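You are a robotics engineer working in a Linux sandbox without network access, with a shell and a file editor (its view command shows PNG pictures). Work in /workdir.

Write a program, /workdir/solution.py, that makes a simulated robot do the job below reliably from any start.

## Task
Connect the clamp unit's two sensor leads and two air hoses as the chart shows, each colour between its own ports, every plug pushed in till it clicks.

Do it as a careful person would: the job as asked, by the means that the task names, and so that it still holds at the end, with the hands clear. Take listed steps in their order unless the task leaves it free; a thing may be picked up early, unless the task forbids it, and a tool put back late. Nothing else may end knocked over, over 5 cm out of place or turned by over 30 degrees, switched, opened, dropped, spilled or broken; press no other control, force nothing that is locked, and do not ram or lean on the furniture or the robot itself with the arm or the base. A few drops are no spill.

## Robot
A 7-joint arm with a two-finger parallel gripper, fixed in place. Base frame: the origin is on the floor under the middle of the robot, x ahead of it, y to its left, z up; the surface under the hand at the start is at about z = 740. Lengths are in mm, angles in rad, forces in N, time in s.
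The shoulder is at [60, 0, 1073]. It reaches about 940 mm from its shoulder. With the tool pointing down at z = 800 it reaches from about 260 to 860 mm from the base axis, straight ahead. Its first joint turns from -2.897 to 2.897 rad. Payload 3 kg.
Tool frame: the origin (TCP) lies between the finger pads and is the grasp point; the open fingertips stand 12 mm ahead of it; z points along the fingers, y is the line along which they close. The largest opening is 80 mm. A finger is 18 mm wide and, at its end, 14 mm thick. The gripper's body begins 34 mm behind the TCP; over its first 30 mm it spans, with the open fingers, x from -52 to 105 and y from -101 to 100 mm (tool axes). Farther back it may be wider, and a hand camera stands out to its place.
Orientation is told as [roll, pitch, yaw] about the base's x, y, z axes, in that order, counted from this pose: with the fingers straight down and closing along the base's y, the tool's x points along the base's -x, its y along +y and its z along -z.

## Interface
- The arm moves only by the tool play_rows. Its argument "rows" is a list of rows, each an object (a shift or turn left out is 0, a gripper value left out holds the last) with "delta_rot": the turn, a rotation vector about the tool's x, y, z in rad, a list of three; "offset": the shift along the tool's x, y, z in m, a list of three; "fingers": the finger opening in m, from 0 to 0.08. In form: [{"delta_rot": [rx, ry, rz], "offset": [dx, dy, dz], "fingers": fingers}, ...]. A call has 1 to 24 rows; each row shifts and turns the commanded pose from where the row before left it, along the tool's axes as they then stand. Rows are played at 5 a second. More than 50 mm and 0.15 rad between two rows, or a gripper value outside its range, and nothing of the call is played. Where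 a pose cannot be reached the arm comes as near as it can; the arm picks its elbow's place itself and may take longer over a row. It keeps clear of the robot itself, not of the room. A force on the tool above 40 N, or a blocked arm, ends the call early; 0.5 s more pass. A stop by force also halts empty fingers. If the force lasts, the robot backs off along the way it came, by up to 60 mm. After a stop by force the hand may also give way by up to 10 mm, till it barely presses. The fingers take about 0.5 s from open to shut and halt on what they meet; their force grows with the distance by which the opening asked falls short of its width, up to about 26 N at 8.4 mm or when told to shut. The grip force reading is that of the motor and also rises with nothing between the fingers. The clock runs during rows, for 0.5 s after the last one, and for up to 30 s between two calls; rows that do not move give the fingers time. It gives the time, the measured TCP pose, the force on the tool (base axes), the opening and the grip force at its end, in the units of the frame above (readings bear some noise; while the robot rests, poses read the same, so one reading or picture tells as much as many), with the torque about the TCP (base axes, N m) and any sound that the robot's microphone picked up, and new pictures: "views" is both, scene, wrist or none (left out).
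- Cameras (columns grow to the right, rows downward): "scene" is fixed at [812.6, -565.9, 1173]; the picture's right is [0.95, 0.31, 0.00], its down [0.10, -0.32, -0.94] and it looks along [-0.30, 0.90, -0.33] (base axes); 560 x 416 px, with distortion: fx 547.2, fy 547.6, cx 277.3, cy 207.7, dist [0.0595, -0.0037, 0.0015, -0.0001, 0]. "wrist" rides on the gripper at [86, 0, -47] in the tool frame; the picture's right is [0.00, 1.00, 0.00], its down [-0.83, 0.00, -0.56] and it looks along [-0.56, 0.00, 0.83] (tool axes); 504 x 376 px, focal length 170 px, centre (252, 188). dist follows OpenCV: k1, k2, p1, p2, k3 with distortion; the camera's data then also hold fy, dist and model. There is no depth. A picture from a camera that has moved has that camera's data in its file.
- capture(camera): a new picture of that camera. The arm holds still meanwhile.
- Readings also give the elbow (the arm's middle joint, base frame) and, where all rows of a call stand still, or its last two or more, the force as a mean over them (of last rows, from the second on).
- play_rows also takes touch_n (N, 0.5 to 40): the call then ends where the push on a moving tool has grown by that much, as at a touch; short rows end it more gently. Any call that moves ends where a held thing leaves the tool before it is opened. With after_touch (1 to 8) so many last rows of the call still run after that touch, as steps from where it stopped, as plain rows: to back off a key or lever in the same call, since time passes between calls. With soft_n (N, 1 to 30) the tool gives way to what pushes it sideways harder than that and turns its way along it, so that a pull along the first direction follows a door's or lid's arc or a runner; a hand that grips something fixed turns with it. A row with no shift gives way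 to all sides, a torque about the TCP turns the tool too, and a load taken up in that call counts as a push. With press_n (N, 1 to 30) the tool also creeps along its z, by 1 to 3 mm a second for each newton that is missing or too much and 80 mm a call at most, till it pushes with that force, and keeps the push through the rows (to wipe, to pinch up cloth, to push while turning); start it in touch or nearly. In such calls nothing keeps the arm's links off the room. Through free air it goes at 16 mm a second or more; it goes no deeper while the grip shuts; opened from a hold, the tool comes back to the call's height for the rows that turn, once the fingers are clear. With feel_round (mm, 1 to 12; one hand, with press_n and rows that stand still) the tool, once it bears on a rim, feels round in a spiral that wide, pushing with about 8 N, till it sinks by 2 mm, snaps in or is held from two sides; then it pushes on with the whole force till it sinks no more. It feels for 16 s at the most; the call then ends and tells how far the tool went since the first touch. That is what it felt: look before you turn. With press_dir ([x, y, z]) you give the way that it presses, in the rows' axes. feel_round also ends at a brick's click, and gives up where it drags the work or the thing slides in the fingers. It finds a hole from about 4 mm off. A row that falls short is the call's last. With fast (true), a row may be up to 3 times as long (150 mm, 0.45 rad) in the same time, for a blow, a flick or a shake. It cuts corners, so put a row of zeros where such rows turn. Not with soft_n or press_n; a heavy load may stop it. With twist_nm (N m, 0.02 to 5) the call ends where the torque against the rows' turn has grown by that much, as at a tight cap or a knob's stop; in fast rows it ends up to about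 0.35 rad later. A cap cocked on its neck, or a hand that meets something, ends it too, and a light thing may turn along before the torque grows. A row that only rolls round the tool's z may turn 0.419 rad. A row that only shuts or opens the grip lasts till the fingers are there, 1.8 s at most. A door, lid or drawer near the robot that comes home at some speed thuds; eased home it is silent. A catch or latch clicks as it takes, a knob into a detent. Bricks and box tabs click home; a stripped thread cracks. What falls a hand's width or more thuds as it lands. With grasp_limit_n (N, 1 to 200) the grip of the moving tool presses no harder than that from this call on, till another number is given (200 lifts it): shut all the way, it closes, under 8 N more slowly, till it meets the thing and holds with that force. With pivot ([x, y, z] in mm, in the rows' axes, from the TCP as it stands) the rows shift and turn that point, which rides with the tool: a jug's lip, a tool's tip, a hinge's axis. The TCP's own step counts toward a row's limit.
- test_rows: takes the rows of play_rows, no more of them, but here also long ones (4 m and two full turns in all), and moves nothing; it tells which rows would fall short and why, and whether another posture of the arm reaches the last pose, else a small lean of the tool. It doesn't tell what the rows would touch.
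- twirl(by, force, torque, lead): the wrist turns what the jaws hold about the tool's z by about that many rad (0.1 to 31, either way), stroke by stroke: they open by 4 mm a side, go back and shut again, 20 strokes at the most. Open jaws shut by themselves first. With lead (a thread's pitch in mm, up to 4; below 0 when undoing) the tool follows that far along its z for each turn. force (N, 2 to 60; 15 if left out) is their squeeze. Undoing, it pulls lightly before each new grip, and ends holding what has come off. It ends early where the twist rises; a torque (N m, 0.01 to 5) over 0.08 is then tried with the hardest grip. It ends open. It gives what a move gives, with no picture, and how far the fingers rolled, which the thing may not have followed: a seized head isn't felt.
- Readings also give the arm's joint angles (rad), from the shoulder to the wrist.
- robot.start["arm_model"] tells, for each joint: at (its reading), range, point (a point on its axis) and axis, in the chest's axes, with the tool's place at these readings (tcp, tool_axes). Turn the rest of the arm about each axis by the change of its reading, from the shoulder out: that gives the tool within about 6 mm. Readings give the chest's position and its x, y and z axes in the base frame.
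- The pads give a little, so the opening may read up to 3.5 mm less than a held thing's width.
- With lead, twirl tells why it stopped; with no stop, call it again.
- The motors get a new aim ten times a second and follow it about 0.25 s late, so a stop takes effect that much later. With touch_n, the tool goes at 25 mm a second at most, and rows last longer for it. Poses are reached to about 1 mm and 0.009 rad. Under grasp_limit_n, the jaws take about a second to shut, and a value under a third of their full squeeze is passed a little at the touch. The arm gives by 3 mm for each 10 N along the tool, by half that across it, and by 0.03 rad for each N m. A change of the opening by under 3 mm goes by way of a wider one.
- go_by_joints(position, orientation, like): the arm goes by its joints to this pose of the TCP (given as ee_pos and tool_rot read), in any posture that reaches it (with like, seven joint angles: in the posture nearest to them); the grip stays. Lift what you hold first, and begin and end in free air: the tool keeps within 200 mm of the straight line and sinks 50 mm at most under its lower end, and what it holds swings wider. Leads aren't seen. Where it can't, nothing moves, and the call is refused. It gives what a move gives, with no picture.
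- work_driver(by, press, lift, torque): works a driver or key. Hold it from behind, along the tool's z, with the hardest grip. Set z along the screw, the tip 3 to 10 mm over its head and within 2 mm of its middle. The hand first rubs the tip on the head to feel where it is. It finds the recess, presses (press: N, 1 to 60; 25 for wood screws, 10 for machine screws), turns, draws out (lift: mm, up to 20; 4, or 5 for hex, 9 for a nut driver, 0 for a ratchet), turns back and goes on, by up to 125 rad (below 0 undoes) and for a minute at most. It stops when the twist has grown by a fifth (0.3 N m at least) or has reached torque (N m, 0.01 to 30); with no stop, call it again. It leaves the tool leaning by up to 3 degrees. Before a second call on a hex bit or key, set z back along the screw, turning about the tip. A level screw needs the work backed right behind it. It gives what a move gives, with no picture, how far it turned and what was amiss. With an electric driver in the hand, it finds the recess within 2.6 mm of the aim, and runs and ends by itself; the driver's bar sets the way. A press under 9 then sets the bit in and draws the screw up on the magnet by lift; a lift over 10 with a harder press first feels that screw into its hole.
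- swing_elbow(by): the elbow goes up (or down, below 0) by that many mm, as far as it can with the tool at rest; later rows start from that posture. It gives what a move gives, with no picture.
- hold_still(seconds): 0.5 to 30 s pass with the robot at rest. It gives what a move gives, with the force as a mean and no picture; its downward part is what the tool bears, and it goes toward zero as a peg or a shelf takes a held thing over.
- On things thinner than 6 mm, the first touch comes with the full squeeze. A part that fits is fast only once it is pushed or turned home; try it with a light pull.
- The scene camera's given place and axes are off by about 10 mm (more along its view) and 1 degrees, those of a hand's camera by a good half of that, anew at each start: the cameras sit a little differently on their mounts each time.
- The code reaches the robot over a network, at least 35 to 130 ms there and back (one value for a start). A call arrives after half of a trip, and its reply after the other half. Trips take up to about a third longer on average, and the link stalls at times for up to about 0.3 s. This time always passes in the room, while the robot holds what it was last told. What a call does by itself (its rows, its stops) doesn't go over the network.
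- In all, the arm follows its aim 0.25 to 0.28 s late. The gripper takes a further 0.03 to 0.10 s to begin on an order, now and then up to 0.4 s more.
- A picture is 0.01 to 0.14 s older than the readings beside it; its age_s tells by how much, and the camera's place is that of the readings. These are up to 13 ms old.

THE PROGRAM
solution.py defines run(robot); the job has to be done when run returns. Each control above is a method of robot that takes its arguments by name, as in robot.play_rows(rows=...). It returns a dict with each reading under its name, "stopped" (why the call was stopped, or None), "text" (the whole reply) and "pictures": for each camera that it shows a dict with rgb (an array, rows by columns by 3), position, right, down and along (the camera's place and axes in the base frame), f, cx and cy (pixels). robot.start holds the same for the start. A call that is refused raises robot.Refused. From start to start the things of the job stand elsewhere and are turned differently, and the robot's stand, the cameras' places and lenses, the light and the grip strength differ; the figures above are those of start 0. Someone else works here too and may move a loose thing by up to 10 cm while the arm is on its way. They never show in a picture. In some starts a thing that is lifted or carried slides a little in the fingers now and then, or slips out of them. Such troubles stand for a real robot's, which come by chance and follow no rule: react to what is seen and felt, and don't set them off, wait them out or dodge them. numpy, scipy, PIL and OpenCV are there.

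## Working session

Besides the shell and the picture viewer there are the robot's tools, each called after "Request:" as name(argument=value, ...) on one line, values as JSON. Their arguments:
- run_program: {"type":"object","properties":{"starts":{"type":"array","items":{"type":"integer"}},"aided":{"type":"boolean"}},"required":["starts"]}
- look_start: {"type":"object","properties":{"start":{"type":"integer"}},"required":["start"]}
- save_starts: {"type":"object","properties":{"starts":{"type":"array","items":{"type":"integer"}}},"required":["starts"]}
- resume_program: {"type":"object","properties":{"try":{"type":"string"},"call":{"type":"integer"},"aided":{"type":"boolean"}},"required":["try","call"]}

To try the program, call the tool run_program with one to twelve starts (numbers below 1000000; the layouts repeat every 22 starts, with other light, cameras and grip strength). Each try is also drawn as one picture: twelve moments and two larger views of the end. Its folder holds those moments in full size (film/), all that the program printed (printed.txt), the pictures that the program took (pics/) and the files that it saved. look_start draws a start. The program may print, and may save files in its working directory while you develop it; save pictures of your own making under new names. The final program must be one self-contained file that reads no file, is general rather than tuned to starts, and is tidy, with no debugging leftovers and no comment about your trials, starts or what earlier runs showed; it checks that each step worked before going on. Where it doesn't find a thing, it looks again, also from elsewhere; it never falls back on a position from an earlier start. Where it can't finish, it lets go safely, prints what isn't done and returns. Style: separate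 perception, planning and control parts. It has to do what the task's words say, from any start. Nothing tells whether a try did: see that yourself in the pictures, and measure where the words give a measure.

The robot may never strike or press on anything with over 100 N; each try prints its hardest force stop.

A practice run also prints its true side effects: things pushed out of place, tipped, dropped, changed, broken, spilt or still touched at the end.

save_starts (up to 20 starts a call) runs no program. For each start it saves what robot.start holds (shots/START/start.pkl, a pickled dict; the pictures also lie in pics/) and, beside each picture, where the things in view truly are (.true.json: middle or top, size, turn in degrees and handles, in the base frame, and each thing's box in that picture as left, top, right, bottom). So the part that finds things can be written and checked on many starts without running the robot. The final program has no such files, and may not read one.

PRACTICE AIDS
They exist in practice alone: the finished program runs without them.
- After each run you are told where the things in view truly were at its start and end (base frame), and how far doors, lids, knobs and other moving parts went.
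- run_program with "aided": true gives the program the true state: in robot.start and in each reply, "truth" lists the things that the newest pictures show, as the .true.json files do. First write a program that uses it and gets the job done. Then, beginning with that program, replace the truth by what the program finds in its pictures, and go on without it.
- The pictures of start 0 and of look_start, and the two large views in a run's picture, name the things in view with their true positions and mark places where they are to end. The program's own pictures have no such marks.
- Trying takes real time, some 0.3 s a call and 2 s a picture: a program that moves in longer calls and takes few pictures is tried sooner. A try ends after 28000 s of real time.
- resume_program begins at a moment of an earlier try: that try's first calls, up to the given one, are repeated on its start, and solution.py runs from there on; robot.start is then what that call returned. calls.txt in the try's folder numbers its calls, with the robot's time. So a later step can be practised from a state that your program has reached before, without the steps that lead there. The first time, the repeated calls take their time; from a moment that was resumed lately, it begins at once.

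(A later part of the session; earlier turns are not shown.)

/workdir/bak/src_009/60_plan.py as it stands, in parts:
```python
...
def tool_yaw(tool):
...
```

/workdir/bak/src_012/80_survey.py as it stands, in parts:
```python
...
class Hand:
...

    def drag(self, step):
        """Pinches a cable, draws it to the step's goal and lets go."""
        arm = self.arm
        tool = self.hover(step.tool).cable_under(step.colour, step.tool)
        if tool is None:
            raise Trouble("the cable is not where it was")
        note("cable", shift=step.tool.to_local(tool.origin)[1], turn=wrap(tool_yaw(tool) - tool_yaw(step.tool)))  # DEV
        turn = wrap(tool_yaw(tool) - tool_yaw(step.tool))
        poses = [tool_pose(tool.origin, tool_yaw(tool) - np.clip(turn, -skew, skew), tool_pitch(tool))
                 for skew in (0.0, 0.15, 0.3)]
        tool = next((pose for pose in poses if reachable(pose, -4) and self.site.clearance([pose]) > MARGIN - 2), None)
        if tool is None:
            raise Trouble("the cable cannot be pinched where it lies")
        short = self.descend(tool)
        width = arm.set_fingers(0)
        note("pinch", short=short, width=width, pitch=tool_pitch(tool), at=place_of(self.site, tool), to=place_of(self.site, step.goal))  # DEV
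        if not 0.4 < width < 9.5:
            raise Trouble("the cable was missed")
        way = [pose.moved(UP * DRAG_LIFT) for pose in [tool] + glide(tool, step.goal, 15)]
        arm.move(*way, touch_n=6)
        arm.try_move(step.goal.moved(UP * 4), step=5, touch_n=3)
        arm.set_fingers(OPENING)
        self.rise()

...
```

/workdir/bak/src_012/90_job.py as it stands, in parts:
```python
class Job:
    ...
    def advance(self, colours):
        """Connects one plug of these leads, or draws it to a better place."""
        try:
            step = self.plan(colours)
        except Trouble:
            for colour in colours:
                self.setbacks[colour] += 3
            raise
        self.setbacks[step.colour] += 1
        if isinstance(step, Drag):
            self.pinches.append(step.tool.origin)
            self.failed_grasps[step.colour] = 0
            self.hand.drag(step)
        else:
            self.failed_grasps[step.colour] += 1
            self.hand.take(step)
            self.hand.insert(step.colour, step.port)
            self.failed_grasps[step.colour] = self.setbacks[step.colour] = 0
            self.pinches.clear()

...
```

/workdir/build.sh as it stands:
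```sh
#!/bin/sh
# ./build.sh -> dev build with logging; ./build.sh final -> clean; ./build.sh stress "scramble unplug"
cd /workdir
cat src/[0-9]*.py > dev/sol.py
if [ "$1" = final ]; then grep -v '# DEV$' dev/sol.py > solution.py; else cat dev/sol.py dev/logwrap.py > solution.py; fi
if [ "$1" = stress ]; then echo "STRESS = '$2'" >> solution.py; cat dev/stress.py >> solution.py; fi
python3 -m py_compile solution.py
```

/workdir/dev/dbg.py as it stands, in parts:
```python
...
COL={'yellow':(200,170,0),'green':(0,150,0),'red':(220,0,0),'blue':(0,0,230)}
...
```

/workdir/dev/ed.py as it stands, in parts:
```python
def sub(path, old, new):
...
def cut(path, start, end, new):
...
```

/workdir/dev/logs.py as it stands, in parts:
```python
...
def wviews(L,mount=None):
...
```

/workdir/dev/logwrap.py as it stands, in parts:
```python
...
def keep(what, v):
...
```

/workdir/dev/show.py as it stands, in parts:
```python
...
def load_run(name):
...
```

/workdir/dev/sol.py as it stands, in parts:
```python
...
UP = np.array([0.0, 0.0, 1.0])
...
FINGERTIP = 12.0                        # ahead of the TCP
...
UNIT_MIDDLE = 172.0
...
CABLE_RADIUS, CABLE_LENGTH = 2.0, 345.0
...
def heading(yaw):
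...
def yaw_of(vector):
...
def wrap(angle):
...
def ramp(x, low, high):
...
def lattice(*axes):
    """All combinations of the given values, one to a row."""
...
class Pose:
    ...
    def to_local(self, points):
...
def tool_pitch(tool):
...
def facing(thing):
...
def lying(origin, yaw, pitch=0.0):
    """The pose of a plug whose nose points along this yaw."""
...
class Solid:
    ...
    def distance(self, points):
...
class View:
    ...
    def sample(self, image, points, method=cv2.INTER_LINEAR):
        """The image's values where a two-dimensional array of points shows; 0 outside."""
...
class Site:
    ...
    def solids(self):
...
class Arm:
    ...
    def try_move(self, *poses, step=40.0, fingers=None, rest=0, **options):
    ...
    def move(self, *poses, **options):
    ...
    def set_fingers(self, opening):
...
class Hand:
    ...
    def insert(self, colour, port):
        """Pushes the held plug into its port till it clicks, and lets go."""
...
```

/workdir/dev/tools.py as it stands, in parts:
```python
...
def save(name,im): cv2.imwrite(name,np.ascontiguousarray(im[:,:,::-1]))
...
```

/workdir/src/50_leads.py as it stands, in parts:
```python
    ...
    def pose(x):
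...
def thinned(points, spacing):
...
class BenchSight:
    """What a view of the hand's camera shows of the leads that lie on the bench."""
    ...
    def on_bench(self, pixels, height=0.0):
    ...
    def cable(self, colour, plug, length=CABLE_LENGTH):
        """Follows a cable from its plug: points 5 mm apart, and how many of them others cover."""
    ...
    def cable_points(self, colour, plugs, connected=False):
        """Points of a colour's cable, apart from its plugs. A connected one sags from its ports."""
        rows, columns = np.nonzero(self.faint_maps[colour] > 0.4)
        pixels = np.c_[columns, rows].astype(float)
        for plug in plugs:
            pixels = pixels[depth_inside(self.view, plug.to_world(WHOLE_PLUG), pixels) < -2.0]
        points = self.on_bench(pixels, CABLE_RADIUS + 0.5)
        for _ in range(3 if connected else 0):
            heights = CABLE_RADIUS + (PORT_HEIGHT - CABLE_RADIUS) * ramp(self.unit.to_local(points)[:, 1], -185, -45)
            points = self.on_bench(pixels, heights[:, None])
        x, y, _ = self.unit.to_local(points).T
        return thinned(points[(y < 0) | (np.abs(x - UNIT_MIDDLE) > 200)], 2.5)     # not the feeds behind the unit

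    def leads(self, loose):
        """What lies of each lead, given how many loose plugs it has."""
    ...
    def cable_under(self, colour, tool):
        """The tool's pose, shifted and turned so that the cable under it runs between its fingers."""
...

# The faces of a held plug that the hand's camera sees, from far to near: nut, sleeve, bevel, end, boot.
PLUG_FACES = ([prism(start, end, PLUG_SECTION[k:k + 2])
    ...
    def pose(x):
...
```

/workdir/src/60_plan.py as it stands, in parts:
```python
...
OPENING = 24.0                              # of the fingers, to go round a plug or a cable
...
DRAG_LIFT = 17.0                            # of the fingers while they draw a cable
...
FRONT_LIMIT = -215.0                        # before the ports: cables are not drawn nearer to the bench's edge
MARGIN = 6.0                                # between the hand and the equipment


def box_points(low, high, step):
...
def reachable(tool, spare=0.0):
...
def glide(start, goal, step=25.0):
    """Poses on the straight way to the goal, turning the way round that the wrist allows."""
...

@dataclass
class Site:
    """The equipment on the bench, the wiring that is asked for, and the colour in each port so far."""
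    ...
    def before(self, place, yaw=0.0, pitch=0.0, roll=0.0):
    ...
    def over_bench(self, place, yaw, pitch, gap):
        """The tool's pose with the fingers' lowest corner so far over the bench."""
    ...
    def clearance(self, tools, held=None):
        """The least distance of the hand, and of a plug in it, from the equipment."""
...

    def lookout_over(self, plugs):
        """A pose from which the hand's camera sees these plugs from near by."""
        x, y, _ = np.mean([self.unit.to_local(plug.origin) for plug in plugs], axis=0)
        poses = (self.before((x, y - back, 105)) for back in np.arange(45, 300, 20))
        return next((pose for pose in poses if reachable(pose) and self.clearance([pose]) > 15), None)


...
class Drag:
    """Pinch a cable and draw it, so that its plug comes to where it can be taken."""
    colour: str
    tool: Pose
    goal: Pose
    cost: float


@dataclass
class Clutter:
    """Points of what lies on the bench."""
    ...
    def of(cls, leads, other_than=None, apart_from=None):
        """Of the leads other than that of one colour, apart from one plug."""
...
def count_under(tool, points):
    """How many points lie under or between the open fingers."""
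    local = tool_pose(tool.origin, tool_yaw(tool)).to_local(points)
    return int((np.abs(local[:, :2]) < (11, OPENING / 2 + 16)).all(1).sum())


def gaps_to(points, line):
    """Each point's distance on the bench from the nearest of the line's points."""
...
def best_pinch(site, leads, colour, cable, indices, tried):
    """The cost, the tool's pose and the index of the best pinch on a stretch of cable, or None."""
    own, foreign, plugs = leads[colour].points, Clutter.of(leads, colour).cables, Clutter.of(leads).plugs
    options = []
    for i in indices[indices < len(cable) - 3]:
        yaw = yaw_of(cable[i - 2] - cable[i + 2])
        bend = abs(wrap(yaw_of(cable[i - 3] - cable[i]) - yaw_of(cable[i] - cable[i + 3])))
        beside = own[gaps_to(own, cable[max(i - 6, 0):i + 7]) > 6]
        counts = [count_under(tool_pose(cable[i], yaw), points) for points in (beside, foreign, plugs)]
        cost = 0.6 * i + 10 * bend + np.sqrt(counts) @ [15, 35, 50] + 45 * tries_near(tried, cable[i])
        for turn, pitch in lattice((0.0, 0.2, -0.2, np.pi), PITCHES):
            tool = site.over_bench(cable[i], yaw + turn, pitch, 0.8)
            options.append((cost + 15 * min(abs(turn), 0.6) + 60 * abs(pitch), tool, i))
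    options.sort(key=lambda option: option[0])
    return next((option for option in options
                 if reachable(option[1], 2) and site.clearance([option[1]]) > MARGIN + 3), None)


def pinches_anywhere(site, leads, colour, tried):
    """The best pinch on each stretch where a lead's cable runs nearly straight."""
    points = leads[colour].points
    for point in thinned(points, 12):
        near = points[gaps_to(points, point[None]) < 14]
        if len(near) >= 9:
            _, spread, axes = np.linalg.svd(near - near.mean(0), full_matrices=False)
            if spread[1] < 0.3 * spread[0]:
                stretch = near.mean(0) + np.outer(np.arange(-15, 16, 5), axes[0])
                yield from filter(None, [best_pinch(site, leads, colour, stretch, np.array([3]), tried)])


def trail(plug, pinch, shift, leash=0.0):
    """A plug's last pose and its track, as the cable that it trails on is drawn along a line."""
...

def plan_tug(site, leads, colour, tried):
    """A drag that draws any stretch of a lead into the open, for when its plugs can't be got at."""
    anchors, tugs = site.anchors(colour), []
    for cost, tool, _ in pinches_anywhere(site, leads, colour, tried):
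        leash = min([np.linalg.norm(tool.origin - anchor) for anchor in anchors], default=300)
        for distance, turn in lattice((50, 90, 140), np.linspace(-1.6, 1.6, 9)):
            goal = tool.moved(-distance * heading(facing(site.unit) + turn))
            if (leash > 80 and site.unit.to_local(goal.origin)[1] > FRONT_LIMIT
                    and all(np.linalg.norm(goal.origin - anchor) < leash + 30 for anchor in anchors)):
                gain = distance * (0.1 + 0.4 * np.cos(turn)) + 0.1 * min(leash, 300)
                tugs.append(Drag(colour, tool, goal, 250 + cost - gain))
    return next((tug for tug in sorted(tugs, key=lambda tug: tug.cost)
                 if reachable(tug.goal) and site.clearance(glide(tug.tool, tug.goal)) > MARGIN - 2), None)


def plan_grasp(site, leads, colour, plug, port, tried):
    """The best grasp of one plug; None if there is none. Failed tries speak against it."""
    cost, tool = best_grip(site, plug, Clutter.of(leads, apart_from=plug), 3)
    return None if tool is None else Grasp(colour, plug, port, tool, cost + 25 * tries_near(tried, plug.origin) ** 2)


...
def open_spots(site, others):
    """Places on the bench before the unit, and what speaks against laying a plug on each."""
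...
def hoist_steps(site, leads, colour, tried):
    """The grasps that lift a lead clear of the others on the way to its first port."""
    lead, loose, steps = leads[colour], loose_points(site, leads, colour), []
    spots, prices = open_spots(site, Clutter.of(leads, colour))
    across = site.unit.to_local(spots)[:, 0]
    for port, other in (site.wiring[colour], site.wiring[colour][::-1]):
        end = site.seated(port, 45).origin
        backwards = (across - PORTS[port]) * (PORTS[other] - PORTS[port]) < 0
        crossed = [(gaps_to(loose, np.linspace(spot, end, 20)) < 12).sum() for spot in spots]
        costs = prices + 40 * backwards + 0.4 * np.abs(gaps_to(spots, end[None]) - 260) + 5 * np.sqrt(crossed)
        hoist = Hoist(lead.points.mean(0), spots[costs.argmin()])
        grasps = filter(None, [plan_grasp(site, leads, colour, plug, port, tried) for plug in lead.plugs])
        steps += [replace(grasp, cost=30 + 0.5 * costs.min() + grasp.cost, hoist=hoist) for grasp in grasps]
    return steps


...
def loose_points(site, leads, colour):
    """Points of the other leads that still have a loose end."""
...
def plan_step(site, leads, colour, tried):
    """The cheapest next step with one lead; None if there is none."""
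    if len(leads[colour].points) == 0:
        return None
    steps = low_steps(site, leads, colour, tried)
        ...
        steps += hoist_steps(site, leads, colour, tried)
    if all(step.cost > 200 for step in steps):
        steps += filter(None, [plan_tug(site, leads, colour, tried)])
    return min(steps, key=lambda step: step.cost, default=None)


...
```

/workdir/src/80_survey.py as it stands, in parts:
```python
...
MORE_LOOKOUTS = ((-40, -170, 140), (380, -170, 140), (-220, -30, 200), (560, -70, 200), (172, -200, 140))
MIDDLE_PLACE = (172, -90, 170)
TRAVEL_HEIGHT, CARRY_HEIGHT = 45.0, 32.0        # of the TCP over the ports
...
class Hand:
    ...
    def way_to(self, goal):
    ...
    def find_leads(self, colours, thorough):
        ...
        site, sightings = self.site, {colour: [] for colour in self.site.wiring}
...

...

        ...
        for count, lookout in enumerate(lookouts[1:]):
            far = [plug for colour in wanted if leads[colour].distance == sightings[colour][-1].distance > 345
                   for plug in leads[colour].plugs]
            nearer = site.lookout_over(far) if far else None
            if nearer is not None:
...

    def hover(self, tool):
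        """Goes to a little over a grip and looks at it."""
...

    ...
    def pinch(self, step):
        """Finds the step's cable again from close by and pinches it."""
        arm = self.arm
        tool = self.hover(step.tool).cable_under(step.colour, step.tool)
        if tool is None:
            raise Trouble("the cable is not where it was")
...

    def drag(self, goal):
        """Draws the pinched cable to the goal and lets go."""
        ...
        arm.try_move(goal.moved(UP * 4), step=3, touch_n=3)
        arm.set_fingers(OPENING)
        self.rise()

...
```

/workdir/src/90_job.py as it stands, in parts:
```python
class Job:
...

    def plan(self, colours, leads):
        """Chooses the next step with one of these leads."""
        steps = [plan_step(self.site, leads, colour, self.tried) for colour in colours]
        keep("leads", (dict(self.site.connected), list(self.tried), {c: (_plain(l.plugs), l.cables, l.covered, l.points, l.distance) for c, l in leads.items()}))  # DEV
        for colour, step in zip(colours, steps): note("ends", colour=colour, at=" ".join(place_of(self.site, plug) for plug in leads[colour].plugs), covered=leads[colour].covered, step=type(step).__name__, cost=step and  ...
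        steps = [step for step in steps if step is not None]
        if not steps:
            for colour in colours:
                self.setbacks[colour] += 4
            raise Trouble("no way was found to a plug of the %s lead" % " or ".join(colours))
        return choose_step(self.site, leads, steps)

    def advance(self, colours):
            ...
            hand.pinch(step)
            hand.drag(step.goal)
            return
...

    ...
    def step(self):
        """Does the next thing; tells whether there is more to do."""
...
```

View /workdir/runs/015_start9/film.png

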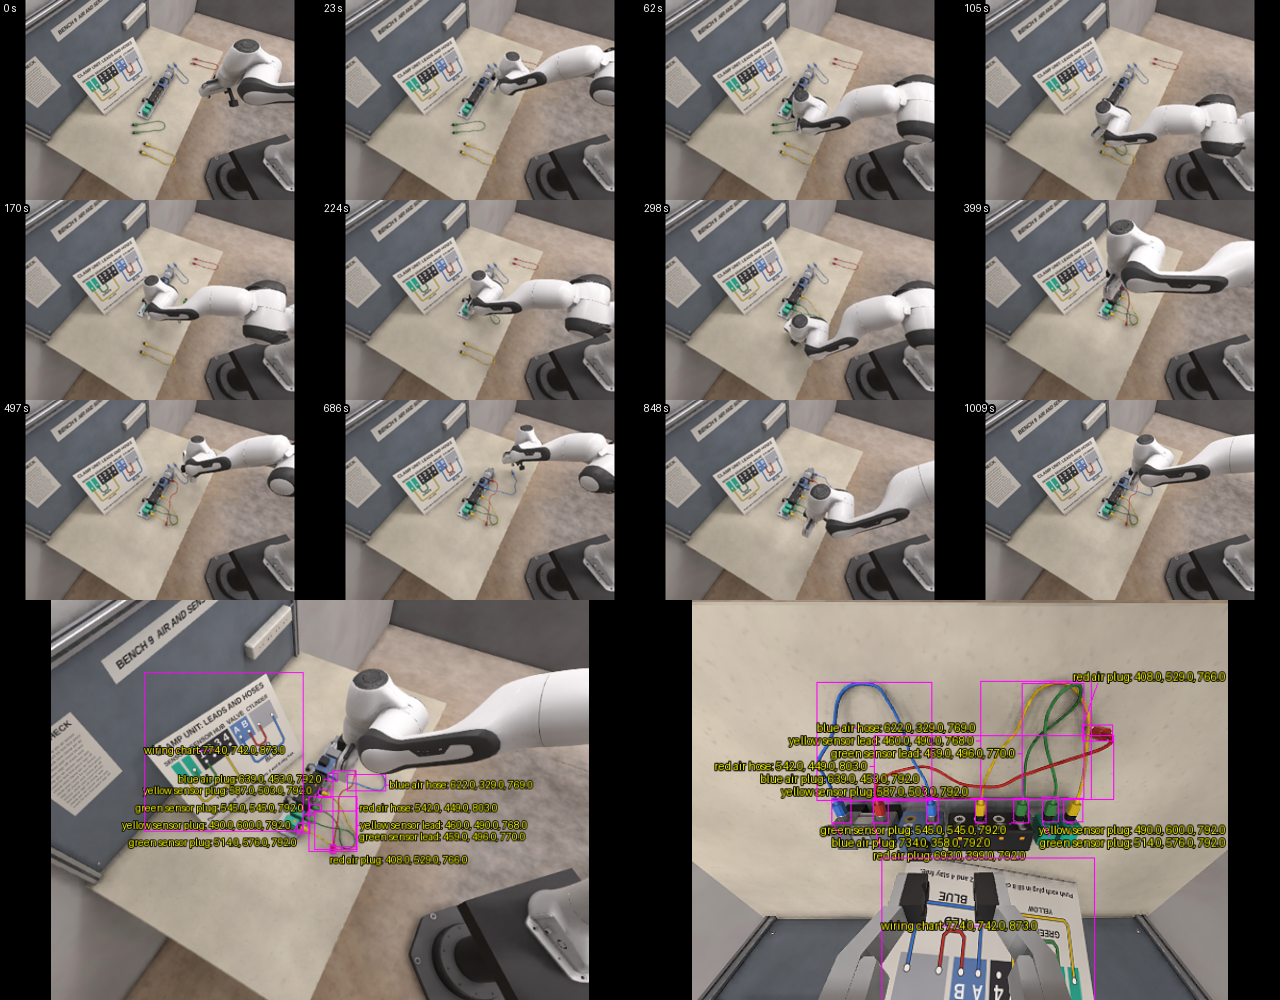

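```bash
cd /workdir/dev && python3 show.py c 015_start9 205 226 | cut -c1-200; python3 show.py p 015_start9 "[208,210,211,215,216,223]" 3 1; grep -n "colour=red\|colour=blue" ../runs/015_start31/notes.txt | cut -c1-200; cat dbg.py | head -70
```

```text
205 ['set_fingers', 'release'] {} 4 [344.1 -18.4  11.9] F [ 0.2 -0.1  0.3] 19.6  
206 ['rise', 'release'] {} 2 [344.2 -18.1  41.7] F [ 0.2  0.2 -0.3] 19.6  
207 ['set_fingers', 'release'] {} 4 [345.  -17.5  41.9] F [-0.6 -0.  -0.3] 23.5  
208 ['look_from', 'find_leads'] {} 15 [ 171.8 -109.6  170.4] F [-0.2  1.1  0.1] 23.5  
209 ['hover', 'pinch'] {} 24 [ -14.6 -105.6   64.2] F [ 0.1  0.  -0.1] 23.5  
210 ['hover', 'pinch'] {} 5 [ -47.5 -106.6   44.6] F [-0.1  0.5  0.3] 23.5  
211 ['hover', 'pinch'] {'touch_n': 6} 4 [ -46.4 -102.2   -8. ] F [ 1.1 -0.7  0. ] 23.5  
212 ['set_fingers', 'let_go'] {} 4 [ -46.4 -102.2   -8. ] F [0.3 0.1 0.3] 27.8  
213 ['let_go', '<module>'] {} 2 [ -47.1 -103.    21.4] F [ 0.6 -0.3 -0.7] 27.8  
214 ['set_fingers', 'let_go'] {} 4 [ -47.3 -103.1   21.3] F [ 0.6  0.4 -1.1] 23.8  
215 ['look_from', 'find_leads'] {} 24 [ 138.4 -108.4  150.6] F [-0.4 -0.2 -0.9] 23.8  
216 ['look_from', 'find_leads'] {} 7 [ 172.6 -109.6  168.4] F [ 0.3  0.3 -0.4] 23.8  
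217 ['set_fingers', 'let_go'] {} 4 [ 172.7 -109.7  168.4] F [ 0.  -0.6 -0.1] 27.9  
218 ['let_go', '<module>'] {} 2 [ 171.2 -109.8  198.1] F [-0.1 -0.2 -0.1] 27.9  
219 ['set_fingers', 'let_go'] {} 4 [ 171.2 -109.8  198. ] F [-0.8  0.1 -0.2] 23.8  
220 ['look_from', 'find_leads'] {} 7 [ 172.3 -109.6  171.2] F [ 0.4 -0.8 -0.5] 23.8  
221 ['look_from', 'find_leads'] {} 18 [481.6 -90.2 169.1] F [-0.2  0.1 -0.1] 23.8  
222 ['look_from', 'find_leads'] {} 24 [-56.7 -89.5 168.7] F [0.6 1.2 0.2] 23.8  
223 ['look_from', 'find_leads'] {} 6 [-130.8  -88.5  168.3] F [0.6 0.  0.4] 23.8  
224 ['hover', 'pinch'] {} 24 [ -58.7 -105.5   62.5] F [ 0.4 -0.2  0.8] 23.8  
225 ['hover', 'pinch'] {} 5 [ -46.3 -108.7   43.6] F [ 0.1  0.6 -0.6] 23.8  
226 ['hover', 'pinch'] {'touch_n': 6} 4 [ -46.8 -109.    -9.5] F [-0.6 -0.2  0. ] 23.8  
38:94 ends colour=red at=(591,-76,6d) (541,-83,8d) covered=0 step=Grasp cost=50.31 landing=[-50.0,-110.0] port=cylinder 1
39:94 ends colour=blue at=(422,66,-36d) (462,36,-37d) covered=0 step=Drag cost=128.61 landing=None port=
40:94 chosen colour=blue
43:106 ends colour=red at=(590,-76,7d) (541,-83,8d) covered=0 step=Grasp cost=47.21 landing=[490.0,-135.0] port=valve B
44:106 ends colour=blue at=(399,21,-25d) (450,12,-22d) covered=0 step=Drag cost=56.24 landing=None port=
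45:106 chosen colour=blue
48:118 ends colour=red at=(590,-76,6d) (542,-83,20d) covered=0 step=Grasp cost=58.64 landing=[400.0,-160.0] port=valve B
49:118 ends colour=blue at=(420,-53,22d) (454,-16,23d) covered=0 step=Grasp cost=0.00 landing=None port=valve A
50:118 chosen colour=blue
56:134 ends colour=red at=(590,-76,6d) (542,-83,20d) covered=0 step=Grasp cost=51.48 landing=[490.0,-135.0] port=valve B
57:134 ends colour=blue at=(419,-51,-51d) covered=0 step=Drag cost=41.62 landing=None port=
58:134 chosen colour=blue
61:146 ends colour=red at=(590,-76,6d) (542,-83,20d) covered=0 step=Grasp cost=53.04 landing=[490.0,-160.0] port=valve B
62:146 ends colour=blue at=(439,-97,-60d) covered=0 step=Grasp cost=0.00 landing=None port=cylinder 2
63:146 chosen colour=blue
69:163 ends colour=red at=(542,-83,20d) (590,-76,7d) covered=0 step=Grasp cost=7.20 landing=None port=valve B
70:163 chosen colour=red
76:180 ends colour=red at=(483,-136,-77d) covered=0 step=Grasp cost=0.00 landing=None port=cylinder 1
77:180 chosen colour=red
from show import *
def setup(name,call,conn):
    L,K,mount,site=load_run(name); site.connected=dict(conn)
    v=[v for v in wviews(L,mount) if v.call==call][0]
    S=BenchSight(v,site.unit,site.solids()); leads=S.leads({c:len(site.free_ports(c)) for c in W})
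    return site,S,leads
COL={'yellow':(200,170,0),'green':(0,150,0),'red':(220,0,0),'blue':(0,0,230)}
def draw(site,leads,steps=(),win=(-300,650,-280,260),k=1.3):
    im=np.full((int((win[3]-win[2])*k),int((win[1]-win[0])*k),3),255,np.uint8)
    def px(p):
        q=site.unit.to_local(p); return np.c_[(q[...,0]-win[0])*k,(win[3]-q[...,1])*k].astype(np.int32)
    for lo,hi in UNIT_BOXES: cv2.rectangle(im,tuple(px(site.unit.to_world([lo]))[0].tolist()),tuple(px(site.unit.to_world([hi]))[0].tolist()),(90,90,90))
    cv2.polylines(im,[px(site.chart.to_world([[-210,0,0],[210,0,0],[210,195,0],[-210,195,0]]))],True,(90,90,90))
    for c,l in leads.items():
        for p in px(l.points): cv2.circle(im,tuple(p.tolist()),1,tuple(int(255-(255-x)*.4) for x in COL[c]),-1)
        for p,cb in zip(l.plugs,l.cables):
            cv2.polylines(im,[px(p.to_world([[-15,-7,0],[15,-7,0],[25,0,0],[15,7,0],[-15,7,0]]))],True,COL[c])
            if len(cb): cv2.polylines(im,[px(cb)],False,COL[c])
    for st in steps:
        if st is None: continue
        for t in [st.tool]+([st.goal] if isinstance(st,Drag) else []):
            for s in (1,-1): cv2.polylines(im,[px(t.to_world([[-9,12*s,0],[9,12*s,0],[9,26*s,0],[-9,26*s,0]]))],True,(0,0,0))
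            cv2.line(im,*[tuple(q.tolist()) for q in px(t.to_world([[0,0,0],[-20,0,0]]))],(0,0,0))
        if isinstance(st,Drag): cv2.arrowedLine(im,*[tuple(q.tolist()) for q in px(np.array([st.tool.origin,st.goal.origin]))],(200,0,200),1,tipLength=.1)
    return im
def kept_leads(name):
    """[(call, site, leads, tried)] as the program had them"""
    L,K,mount,site=load_run(name); out=[]
    for i,w,v in K:
        if w=='leads':
            conn,tried,d=v
            leads={c:Lead([Pose(p[1],p[2]) for p in x[0]],*x[1:]) for c,x in d.items()}
            out.append((i,replace(site,connected=conn),leads,tried))
    return out
```

View /workdir/v/a.png

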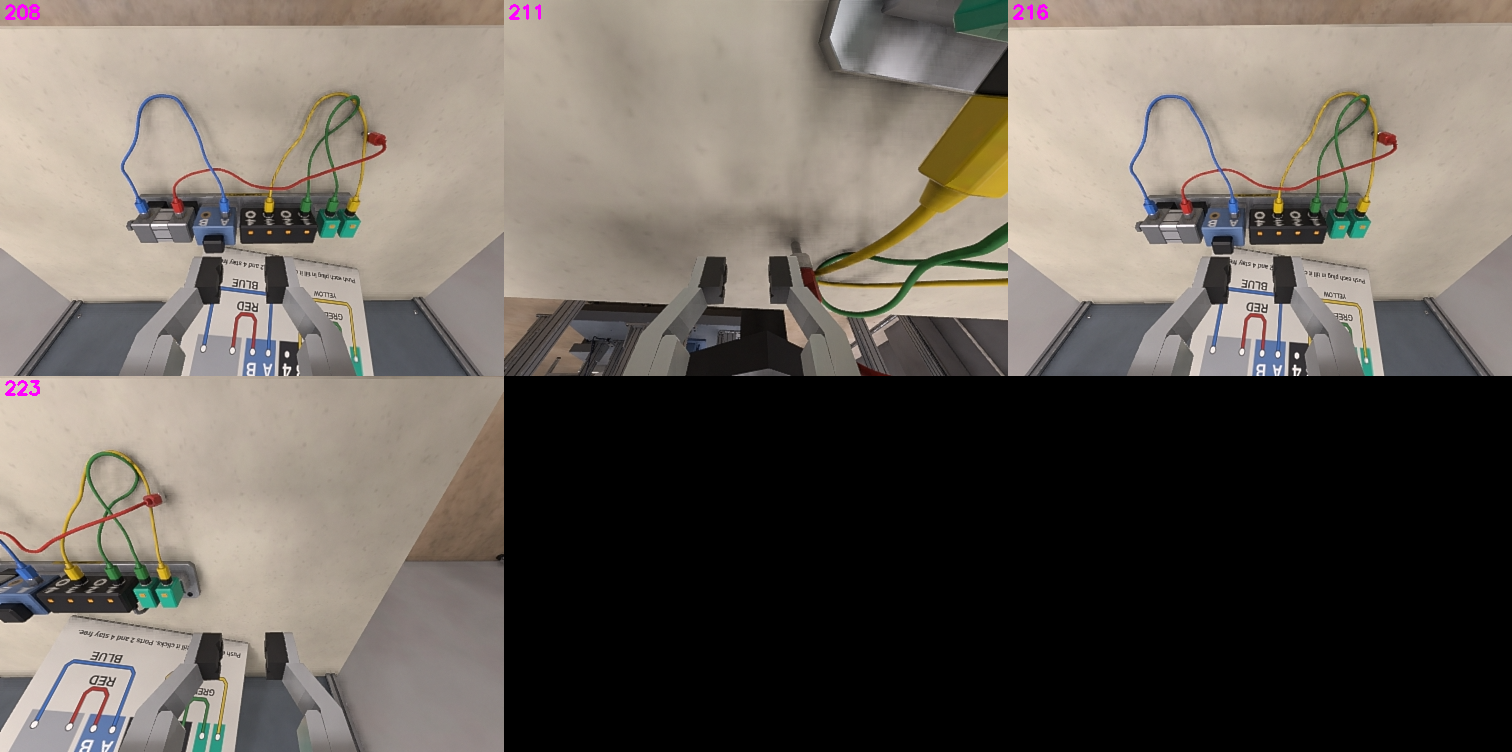

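```bash
cd /workdir && cat dev/ed.py && cat > /tmp/e1.py <<'EOF'
import sys; sys.path.insert(0,'dev')
from ed import *
sub('src/50_leads.py','''# The faces of a held plug that''','''def cable_in_space(sights, colour):
    """Points of a cable at their true heights: those at which the other views show it as well."""
    heights, found = np.arange(CABLE_RADIUS, 90, 1.5), [np.zeros((0, 3))]
    maps = [cv2.GaussianBlur(sight.faint_maps[colour], (0, 0), 0.8) for sight in sights]
    for sight in sights:
        pixels = np.argwhere(sight.faint_maps[colour] > 0.6)[:20000, ::-1]
        if len(pixels) and len(sights) > 2:
            points = np.stack([sight.on_bench(pixels, height) for height in heights], axis=1)
            shares = np.sort([other.view.sample(image, points) for other, image in zip(sights, maps)], axis=0)
            rows, best = np.arange(len(pixels)), np.argmax(shares.sum(0) - 0.003 * heights, axis=1)
            found.append(points[rows, best][shares[-3, rows, best] > 0.45])
    return thinned(np.concatenate(found), 2.5)


# The faces of a held plug that''')
EOF
python3 /tmp/e1.py && ./build.sh && cd dev && cat > t11.py <<'EOF'
from dbg import *
name='015_start9'
L,K,mount,site=load_run(name)
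site.connected={'sensor 1':'yellow','hub 3':'yellow','sensor 2':'green','hub 1':'green','valve A':'blue','cylinder 2':'blue','cylinder 1':'red'}
V={v.call:v for v in wviews(L,mount)}
for c in V:
    if c>226: print(c,site.unit.to_local(V[c].tool.origin).round())
import time
S=[BenchSight(V[c],site.unit,site.solids()) for c in eval(sys.argv[1])]
t=time.time()
P={c:site.unit.to_local(cable_in_space(S,c)) for c in W}; print(time.time()-t)
im=np.full((700,1000,3),255,np.uint8)
for c,p in P.items():
    for x,y,z in p:
        cv2.circle(im,(int((x+80)*2),int(-y*2+20)),1,COL[c],-1)
        cv2.circle(im,(int((x+80)*2),int(680-(z+52)*2)),1,COL[c],-1)
save('v/a.png',im)
EOF
python3 t11.py "[208,221,223]"
```

```text
def sub(path, old, new):
    s=open(path).read()
    assert s.count(old)==1,(path,old,s.count(old))
    open(path,'w').write(s.replace(old,new))
def cut(path, start, end, new):
    s=open(path).read()
    a=s.index(start); b=len(s) if end is None else s.index(end,a)
    open(path,'w').write(s[:a]+new+s[b:])
231 [ 173. -111.  169.]
232 [480. -90. 171.]
234 [-130.  -90.  172.]
238 [ 173. -107.  169.]
239 [477. -92. 171.]
241 [-128.  -89.  167.]
242 [ -40. -170.  139.]
246 [ 171. -111.  169.]
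247 [480. -89. 171.]
249 [-129.  -90.  170.]
250 [ -41. -169.  142.]
251 [ 384. -171.  140.]
252 [ 171. -199.  140.]
256 [ 173. -111.  170.]
257 [477. -89. 171.]
259 [-129.  -90.  169.]
260 [ -42. -170.  142.]
261 [ 383. -168.  140.]
262 [ 172. -200.  139.]
264 [ -50. -103.   -7.]
268 [ 169. -107.  171.]
269 [483. -90. 169.]
271 [-130.  -90.  165.]
272 [ -42. -169.  139.]
273 [ 382. -170.  142.]
274 [ 174. -199.  139.]
276 [ -48. -104.   -8.]
280 [ 172. -111.  172.]
281 [481. -89. 168.]
283 [-129.  -87.  167.]
284 [ -39. -171.  141.]
285 [ 379. -170.  141.]
286 [ 172. -200.  137.]
0.2854597568511963
```

```bash
cd /workdir/dev && python3 t11.py "[246,250,251,252]" >/dev/null
```

```text
(no output)
```

View /workdir/v/a.png

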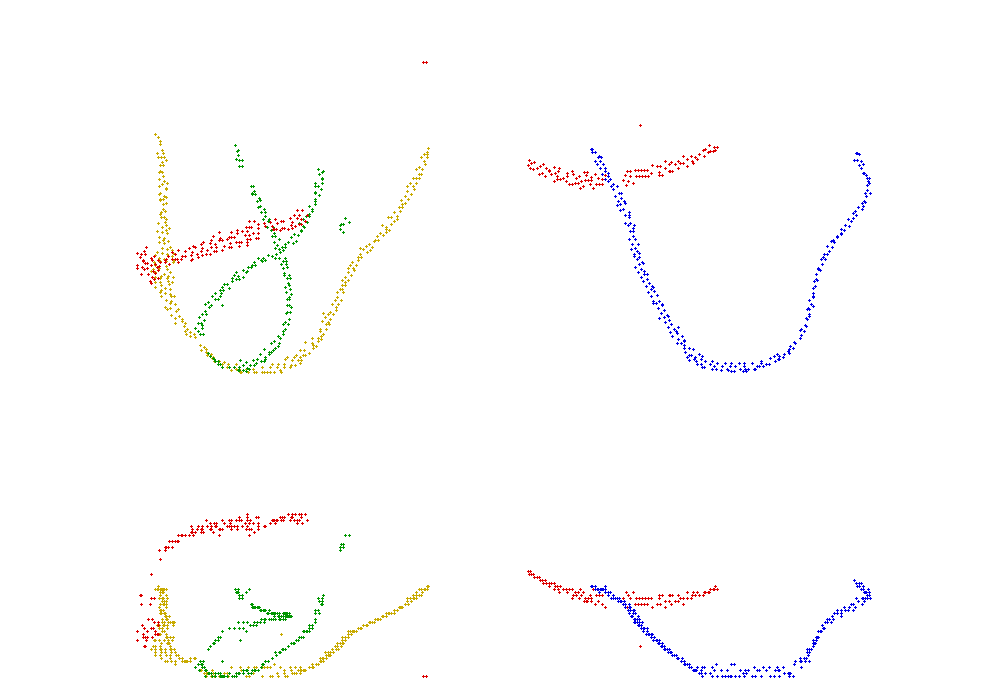

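```bash
cd /workdir && cat > /tmp/e2.py <<'EOF'
import sys; sys.path.insert(0,'dev')
from ed import *
cut('src/50_leads.py','def cable_in_space','# The faces of a held plug that','''def cable_in_space(sights, colour):
    """Points of a cable at their true heights: those at which at least three views show it."""
    heights, found = np.arange(CABLE_RADIUS, 130, 1.5), [np.zeros((0, 3))]
    maps = [cv2.GaussianBlur(ramp(sight.strength[colour], 0.25, 1.25), (0, 0), 0.8) for sight in sights]
    for sight in sights:
        pixels = np.argwhere(sight.strength[colour] > 0.85)[:20000, ::-1]
        if len(pixels) and len(sights) > 2:
            points = np.stack([sight.on_bench(pixels, height) for height in heights], axis=1)
            shares = np.sort([other.view.sample(image, points) for other, image in zip(sights, maps)], axis=0)
            rows, best = np.arange(len(pixels)), np.argmax(shares.sum(0) - 0.003 * heights, axis=1)
            points = points[rows, best][shares[-3, rows, best] > 0.45]
            clear = np.min([solid.distance(points) for solid in sight.obstacles], axis=0) > 10
            found.append(sight.not_behind_unit(points[clear]))
    return thinned(np.concatenate(found), 2.5)


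''')
sub('src/50_leads.py','''        x, y, _ = self.unit.to_local(points).T
        return thinned(points[(y < 0) | (np.abs(x - UNIT_MIDDLE) > 200)], 2.5)     # not the feeds behind the unit
''','''        return thinned(self.not_behind_unit(points), 2.5)

    def not_behind_unit(self, points):
        """The points that can't be the unit's own feeds."""
        x, y, _ = self.unit.to_local(points).T
        return points[(y < 0) | ((np.abs(x - UNIT_MIDDLE) > 200) & (y < 230))]
''')
EOF
python3 /tmp/e2.py && ./build.sh && cd dev && python3 t11.py "[246,250,251,252]" | tail -1
```

```text
1.6301159858703613
```

View /workdir/v/a.png

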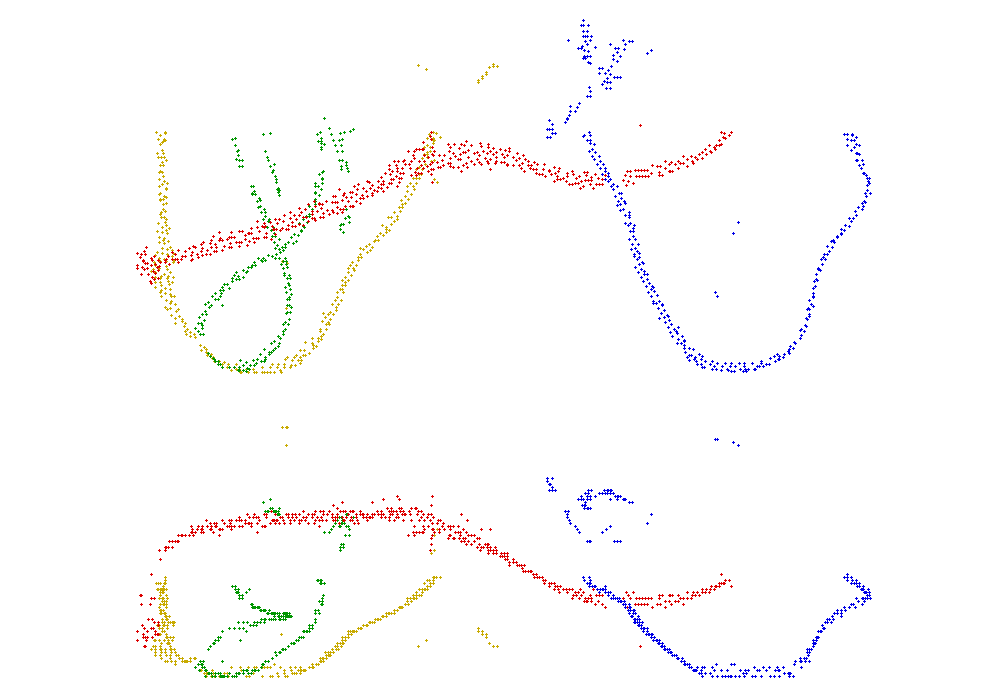

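```bash
cd /workdir && cat > /tmp/e3.py <<'EOF'
import sys; sys.path.insert(0,'dev')
from ed import *
sub('src/50_leads.py','''        return thinned(self.not_behind_unit(points), 2.5)

    def not_behind_unit(self, points):
        """The points that can't be the unit's own feeds."""
        x, y, _ = self.unit.to_local(points).T
        return points[(y < 0) | ((np.abs(x - UNIT_MIDDLE) > 200) & (y < 230))]
''','''        return thinned(self.not_behind_unit(points), 2.5)

    def not_behind_unit(self, points):
        """The points that can't be the unit's own feeds."""
        x, y, _ = self.unit.to_local(points).T
        return points[(y < 0) | (np.abs(x - UNIT_MIDDLE) > 200)]
''')
cut('src/50_leads.py','def cable_in_space','# The faces of a held plug that','''def cable_in_space(sights, colour):
    """Points of a cable at their true heights: those at which at least three views show it."""
    heights, found = np.arange(CABLE_RADIUS, 130, 1.5), [np.zeros((0, 3))]
    maps = [cv2.GaussianBlur(ramp(sight.strength[colour], 0.25, 1.25), (0, 0), 0.8) for sight in sights]
    for sight in sights:
        pixels = np.argwhere(sight.faint_maps[colour] > 0.6)[:20000, ::-1]
        if len(pixels) and len(sights) > 2:
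            points = np.stack([sight.on_bench(pixels, height) for height in heights], axis=1)
            shares = np.sort([other.view.sample(image, points) for other, image in zip(sights, maps)], axis=0)
            rows, best = np.arange(len(pixels)), np.argmax(shares.sum(0) - 0.003 * heights, axis=1)
            found.append(sight.not_behind_unit(points[rows, best][shares[-3, rows, best] > 0.45]))
    return thinned(np.concatenate(found), 2.5)


''')
P='src/60_plan.py'
sub(P,'''MARGIN = 6.0                                # between the hand and the equipment
''','''MARGIN = 6.0                                # between the hand and the equipment
DEAR = 200.0                                # the cost of a step that is not likely to work
''')
sub(P,'''@dataclass
class Site:''','''def arch(start, goal, rise):
    """Poses that lift a pinched cable and take it to over the goal, so much higher midway."""
    poses = [start] + glide(start, goal, 15)
    lifts = DRAG_LIFT + rise * np.sqrt(np.abs(np.sin(np.linspace(0, np.pi, len(poses)))))
    return [pose.moved(UP * lift) for pose, lift in zip(poses, lifts)]


@dataclass
class Site:''')
cut(P,'    def lookout_over','@dataclass\nclass Hoist','''    def lookout_over(self, place, height=105.0):
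        """A pose from which the hand's camera sees a place from near by; None if there is none."""
        x, y, _ = self.unit.to_local(place)
        poses = (self.before((x, y - back, height)) for back in np.arange(45, 300, 20))
        return next((pose for pose in poses if reachable(pose) and self.clearance([pose]) > 15), None)


''')
sub(P,'''    goal: Pose
    cost: float

''','''    goal: Pose
    cost: float
    rise: float = 0.0

''')
sub(P,'''    return int((np.abs(local[:, :2]) < (11, OPENING / 2 + 16)).all(1).sum())''',
'''    return int(((np.abs(local[:, :2]) < (11, OPENING / 2 + 16)).all(1) & (local[:, 2] < 18)).sum())''')
sub(P,'''            tool = site.over_bench(cable[i], yaw + turn, pitch, 0.8)''','''            tool = site.over_bench(cable[i], yaw + turn, pitch, max(cable[i, 2] - site.bench - 10, 0.8))''')
sub(P,'''        near = points[gaps_to(points, point[None]) < 14]
        if len(near) >= 9:
            _, spread, axes = np.linalg.svd(near - near.mean(0), full_matrices=False)
            if spread[1] < 0.3 * spread[0]:''','''        near = points[gaps_to(points, point[None]) < 16]
        if len(near) >= 9:
            _, spread, axes = np.linalg.svd(near - near.mean(0), full_matrices=False)
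            if spread[1] < 0.35 * spread[0] and abs(axes[0, 2]) < 0.6:''')
sub(P,'''    """The best pinch on each stretch where a lead's cable runs nearly straight."""''','''    """The best pinch on each stretch where a lead's cable runs nearly straight and level."""''')
cut(P,'def plan_tug','def plan_grasp','''def tug_options(site, leads, colour, pinch):
    """The tugs from one pinch, each with a price that tells where it would leave the lead's end."""
    cost, tool, _ = pinch
    lead, anchors, others = leads[colour], site.anchors(colour), Clutter.of(leads, colour)
    ends = np.array([plug.origin for plug in lead.plugs]) if lead.plugs else lead.points
    end = lying(ends[gaps_to(ends, np.array(anchors or [tool.origin])).argmax()], 0.0)
    for distance, turn in lattice((50, 90, 140, 200, 260, 320, 380, 440), np.linspace(-1.6, 1.6, 17)):
        hand = tool.origin - distance * heading(facing(site.unit) + turn)
        drawn = trail(end, tool.origin, hand - tool.origin)[0].origin
        room, moved = gaps_to(drawn[None], others.cables)[0], np.linalg.norm(drawn - end.origin)
        swing = wrap(yaw_of(drawn - hand) - yaw_of(end.origin - tool.origin))
        price = (cost + 70 * ramp(room, 70, 10) + 0.3 * abs(site.unit.to_local(drawn)[1] + 120)
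                 + 0.3 * np.linalg.norm(end.origin - tool.origin) + 60 * ramp(moved, 60, 0) + 0.05 * distance)
        if site.unit.to_local(hand)[1] > FRONT_LIMIT:
            yield price, tool, site.over_bench(hand, tool_yaw(tool) + swing, tool_pitch(tool), 0.8)


def plan_tug(site, leads, colour, tried):
    """A drag that draws any stretch of a lead into the open, for when its plugs can't be got at."""
    anchors = site.anchors(colour)
    options = [option for pinch in pinches_anywhere(site, leads, colour, tried)
               for option in tug_options(site, leads, colour, pinch)]
    for price, tool, goal in sorted(options, key=lambda option: option[0]):
        for rise in (120, 80, 40) if anchors else (30,):
            way = arch(tool, goal, rise)
            spans = [[np.linalg.norm(pose.origin - anchor) for pose in way] for anchor in anchors]
            if (all(max(span) < span[0] + 25 for span in spans) and all(map(reachable, way + [goal]))
                    and site.clearance(way + [goal]) > MARGIN - 2):
                return Drag(colour, tool, goal, DEAR / 2 + price, rise)
    return None


''')
sub(P,'''    lead, loose, steps = leads[colour], loose_points(site, leads, colour), []
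    spots, prices = open_spots(site, Clutter.of(leads, colour))
''','''    lead, others, steps = leads[colour], Clutter.of(leads, colour), []
    spots, prices = open_spots(site, others)
''')
sub(P,'''        crossed = [(gaps_to(loose, np.linspace(spot, end, 20)) < 12).sum() for spot in spots]
        costs = prices + 40 * backwards + 0.4 * np.abs(gaps_to(spots, end[None]) - 260) + 5 * np.sqrt(crossed)
''','''        crossed = [(gaps_to(np.r_[others.cables, others.plugs], np.linspace(spot, end, 20)) < 12).sum()
                   for spot in spots]
        spans = gaps_to(spots, end[None])
        costs = prices + 40 * backwards + 0.4 * np.abs(spans - 260) + 200 * ramp(spans, 280, 330) + 5 * np.sqrt(crossed)
''')
sub(P,'''    if all(step.cost > 200 for step in steps):
        steps += filter(None, [plan_tug(site, leads, colour, tried)])
''','')
S='src/80_survey.py'
sub(S,'''            far = [plug for colour in wanted if''','''            far = [plug.origin for colour in wanted if''')
sub(S,'''site.lookout_over(far) if far''','''site.lookout_over(np.mean(far, axis=0)) if far''')
sub(S,'''    def hover(self, tool):''','''    def trace(self, leads, colour):
        """Looks at one lead from all sides; gives the leads with their cables at their true heights."""
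        site, middle = self.site, leads[colour].points.mean(0)
        poses = [site.lookout_over(middle + site.unit.axes @ [aside, beyond, 0], height)
                 for aside, beyond, height in TRACING_PLACES]
        sights = [self.sight(*self.way_to(pose)) for pose in filter(None, poses)]
        return {colour: replace(lead, points=cable_in_space(sights, colour)) for colour, lead in leads.items()}

    def hover(self, tool):''')
sub(S,'''MIDDLE_PLACE = ''','''TRACING_PLACES = ((-90, 30, 140), (0, -60, 130), (90, 30, 140), (0, 130, 210))      # from a lead's middle
MIDDLE_PLACE = ''')
sub(S,'''        tool = self.hover(step.tool).cable_under(step.colour, step.tool)
''','''        sight, raised = self.hover(step.tool), step.tool.origin[2] > self.site.bench + FINGERTIP + 5
        tool = step.tool if raised else sight.cable_under(step.colour, step.tool)
''')
sub(S,'''        """Finds the step's cable again from close by and pinches it."""''','''        """Pinches the step's cable; one that lies on the bench is first found again from close by."""''')
cut(S,'    def drag(self, goal)','        arm.set_fingers(OPENING)','''    def drag(self, step):
        """Draws the pinched cable to the step's goal and lets go."""
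        arm = self.arm
        arm.move(*arch(arm.pose, step.goal, step.rise), touch_n=6)
        arm.try_move(step.goal.moved(UP * 4), step=3, touch_n=3)
''')
J='src/90_job.py'
sub(J,'hand.drag(step.goal)','hand.drag(step)')
cut(J,'    def plan(self','        keep("leads"','''    def plan(self, colours, leads):
        """Chooses the next step with one of these leads. For one that is stuck, that is a tug."""
        site = self.site
        steps = {colour: plan_step(site, leads, colour, self.tried) for colour in colours}
        stuck = [colour for colour, step in steps.items()
                 if step is None or step.cost > DEAR or self.failures[colour] % 3 == 2]
        for colour in stuck:
            if len(leads[colour].points) and (site.anchors(colour) or stuck == colours):
                steps[colour] = plan_tug(site, self.hand.trace(leads, colour), colour, self.tried) or steps[colour]
        steps = list(steps.values())  # DEV
''')
EOF
python3 /tmp/e3.py && sed -n 1,45p src/90_job.py | cut -c1-170
```

```text
class Job:
    """Takes one step after another, looking anew before each, till all ports hold their plugs."""
    MOST_STEPS, MOST_SETBACKS = 100, 24

    def __init__(self, arm, site):
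        self.arm, self.site, self.hand = arm, site, Hand(arm, site)
        self.setbacks = dict.fromkeys(site.wiring, 0)       # steps with a lead since its last plug went in
        self.tried = []                                     # where the fingers went since a plug last went in
        self.doubtful, self.strained = set(), set()         # ports to make sure of by touch: now, and at the end
        self.felt = set()                                   # those that were made sure of
        self.sounds_heeded = 0

    def plan(self, colours, leads):
        """Chooses the next step with one of these leads. For one that is stuck, that is a tug."""
        site = self.site
        steps = {colour: plan_step(site, leads, colour, self.tried) for colour in colours}
        stuck = [colour for colour, step in steps.items()
                 if step is None or step.cost > DEAR or self.failures[colour] % 3 == 2]
        for colour in stuck:
            if len(leads[colour].points) and (site.anchors(colour) or stuck == colours):
                steps[colour] = plan_tug(site, self.hand.trace(leads, colour), colour, self.tried) or steps[colour]
        steps = list(steps.values())  # DEV
        keep("leads", (dict(self.site.connected), list(self.tried), {c: (_plain(l.plugs), l.cables, l.covered, l.points, l.distance) for c, l in leads.items()}))  # DEV
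        for colour, step in zip(colours, steps): note("ends", colour=colour, at=" ".join(place_of(self.site, plug) for plug in leads[colour].plugs), covered=leads[colour]
        steps = [step for step in steps if step is not None]
        if not steps:
            for colour in colours:
                self.setbacks[colour] += 4
            raise Trouble("no way was found to a plug of the %s lead" % " or ".join(colours))
        return choose_step(self.site, leads, steps)

    def advance(self, colours):
        """Connects one plug of these leads, or brings it to a better place."""
        hand = self.hand
        leads = hand.find_leads(colours, thorough=min(self.setbacks[colour] for colour in colours) // 3)
        step = self.plan(colours, leads)
        note("chosen", colour=step.colour)  # DEV
        self.setbacks[step.colour] += 1
        self.tried.append(step.tool.origin)
        if isinstance(step, Drag):
            hand.pinch(step)
            hand.drag(step)
            return
        hand.take(step)
        hand.carry(step)
```

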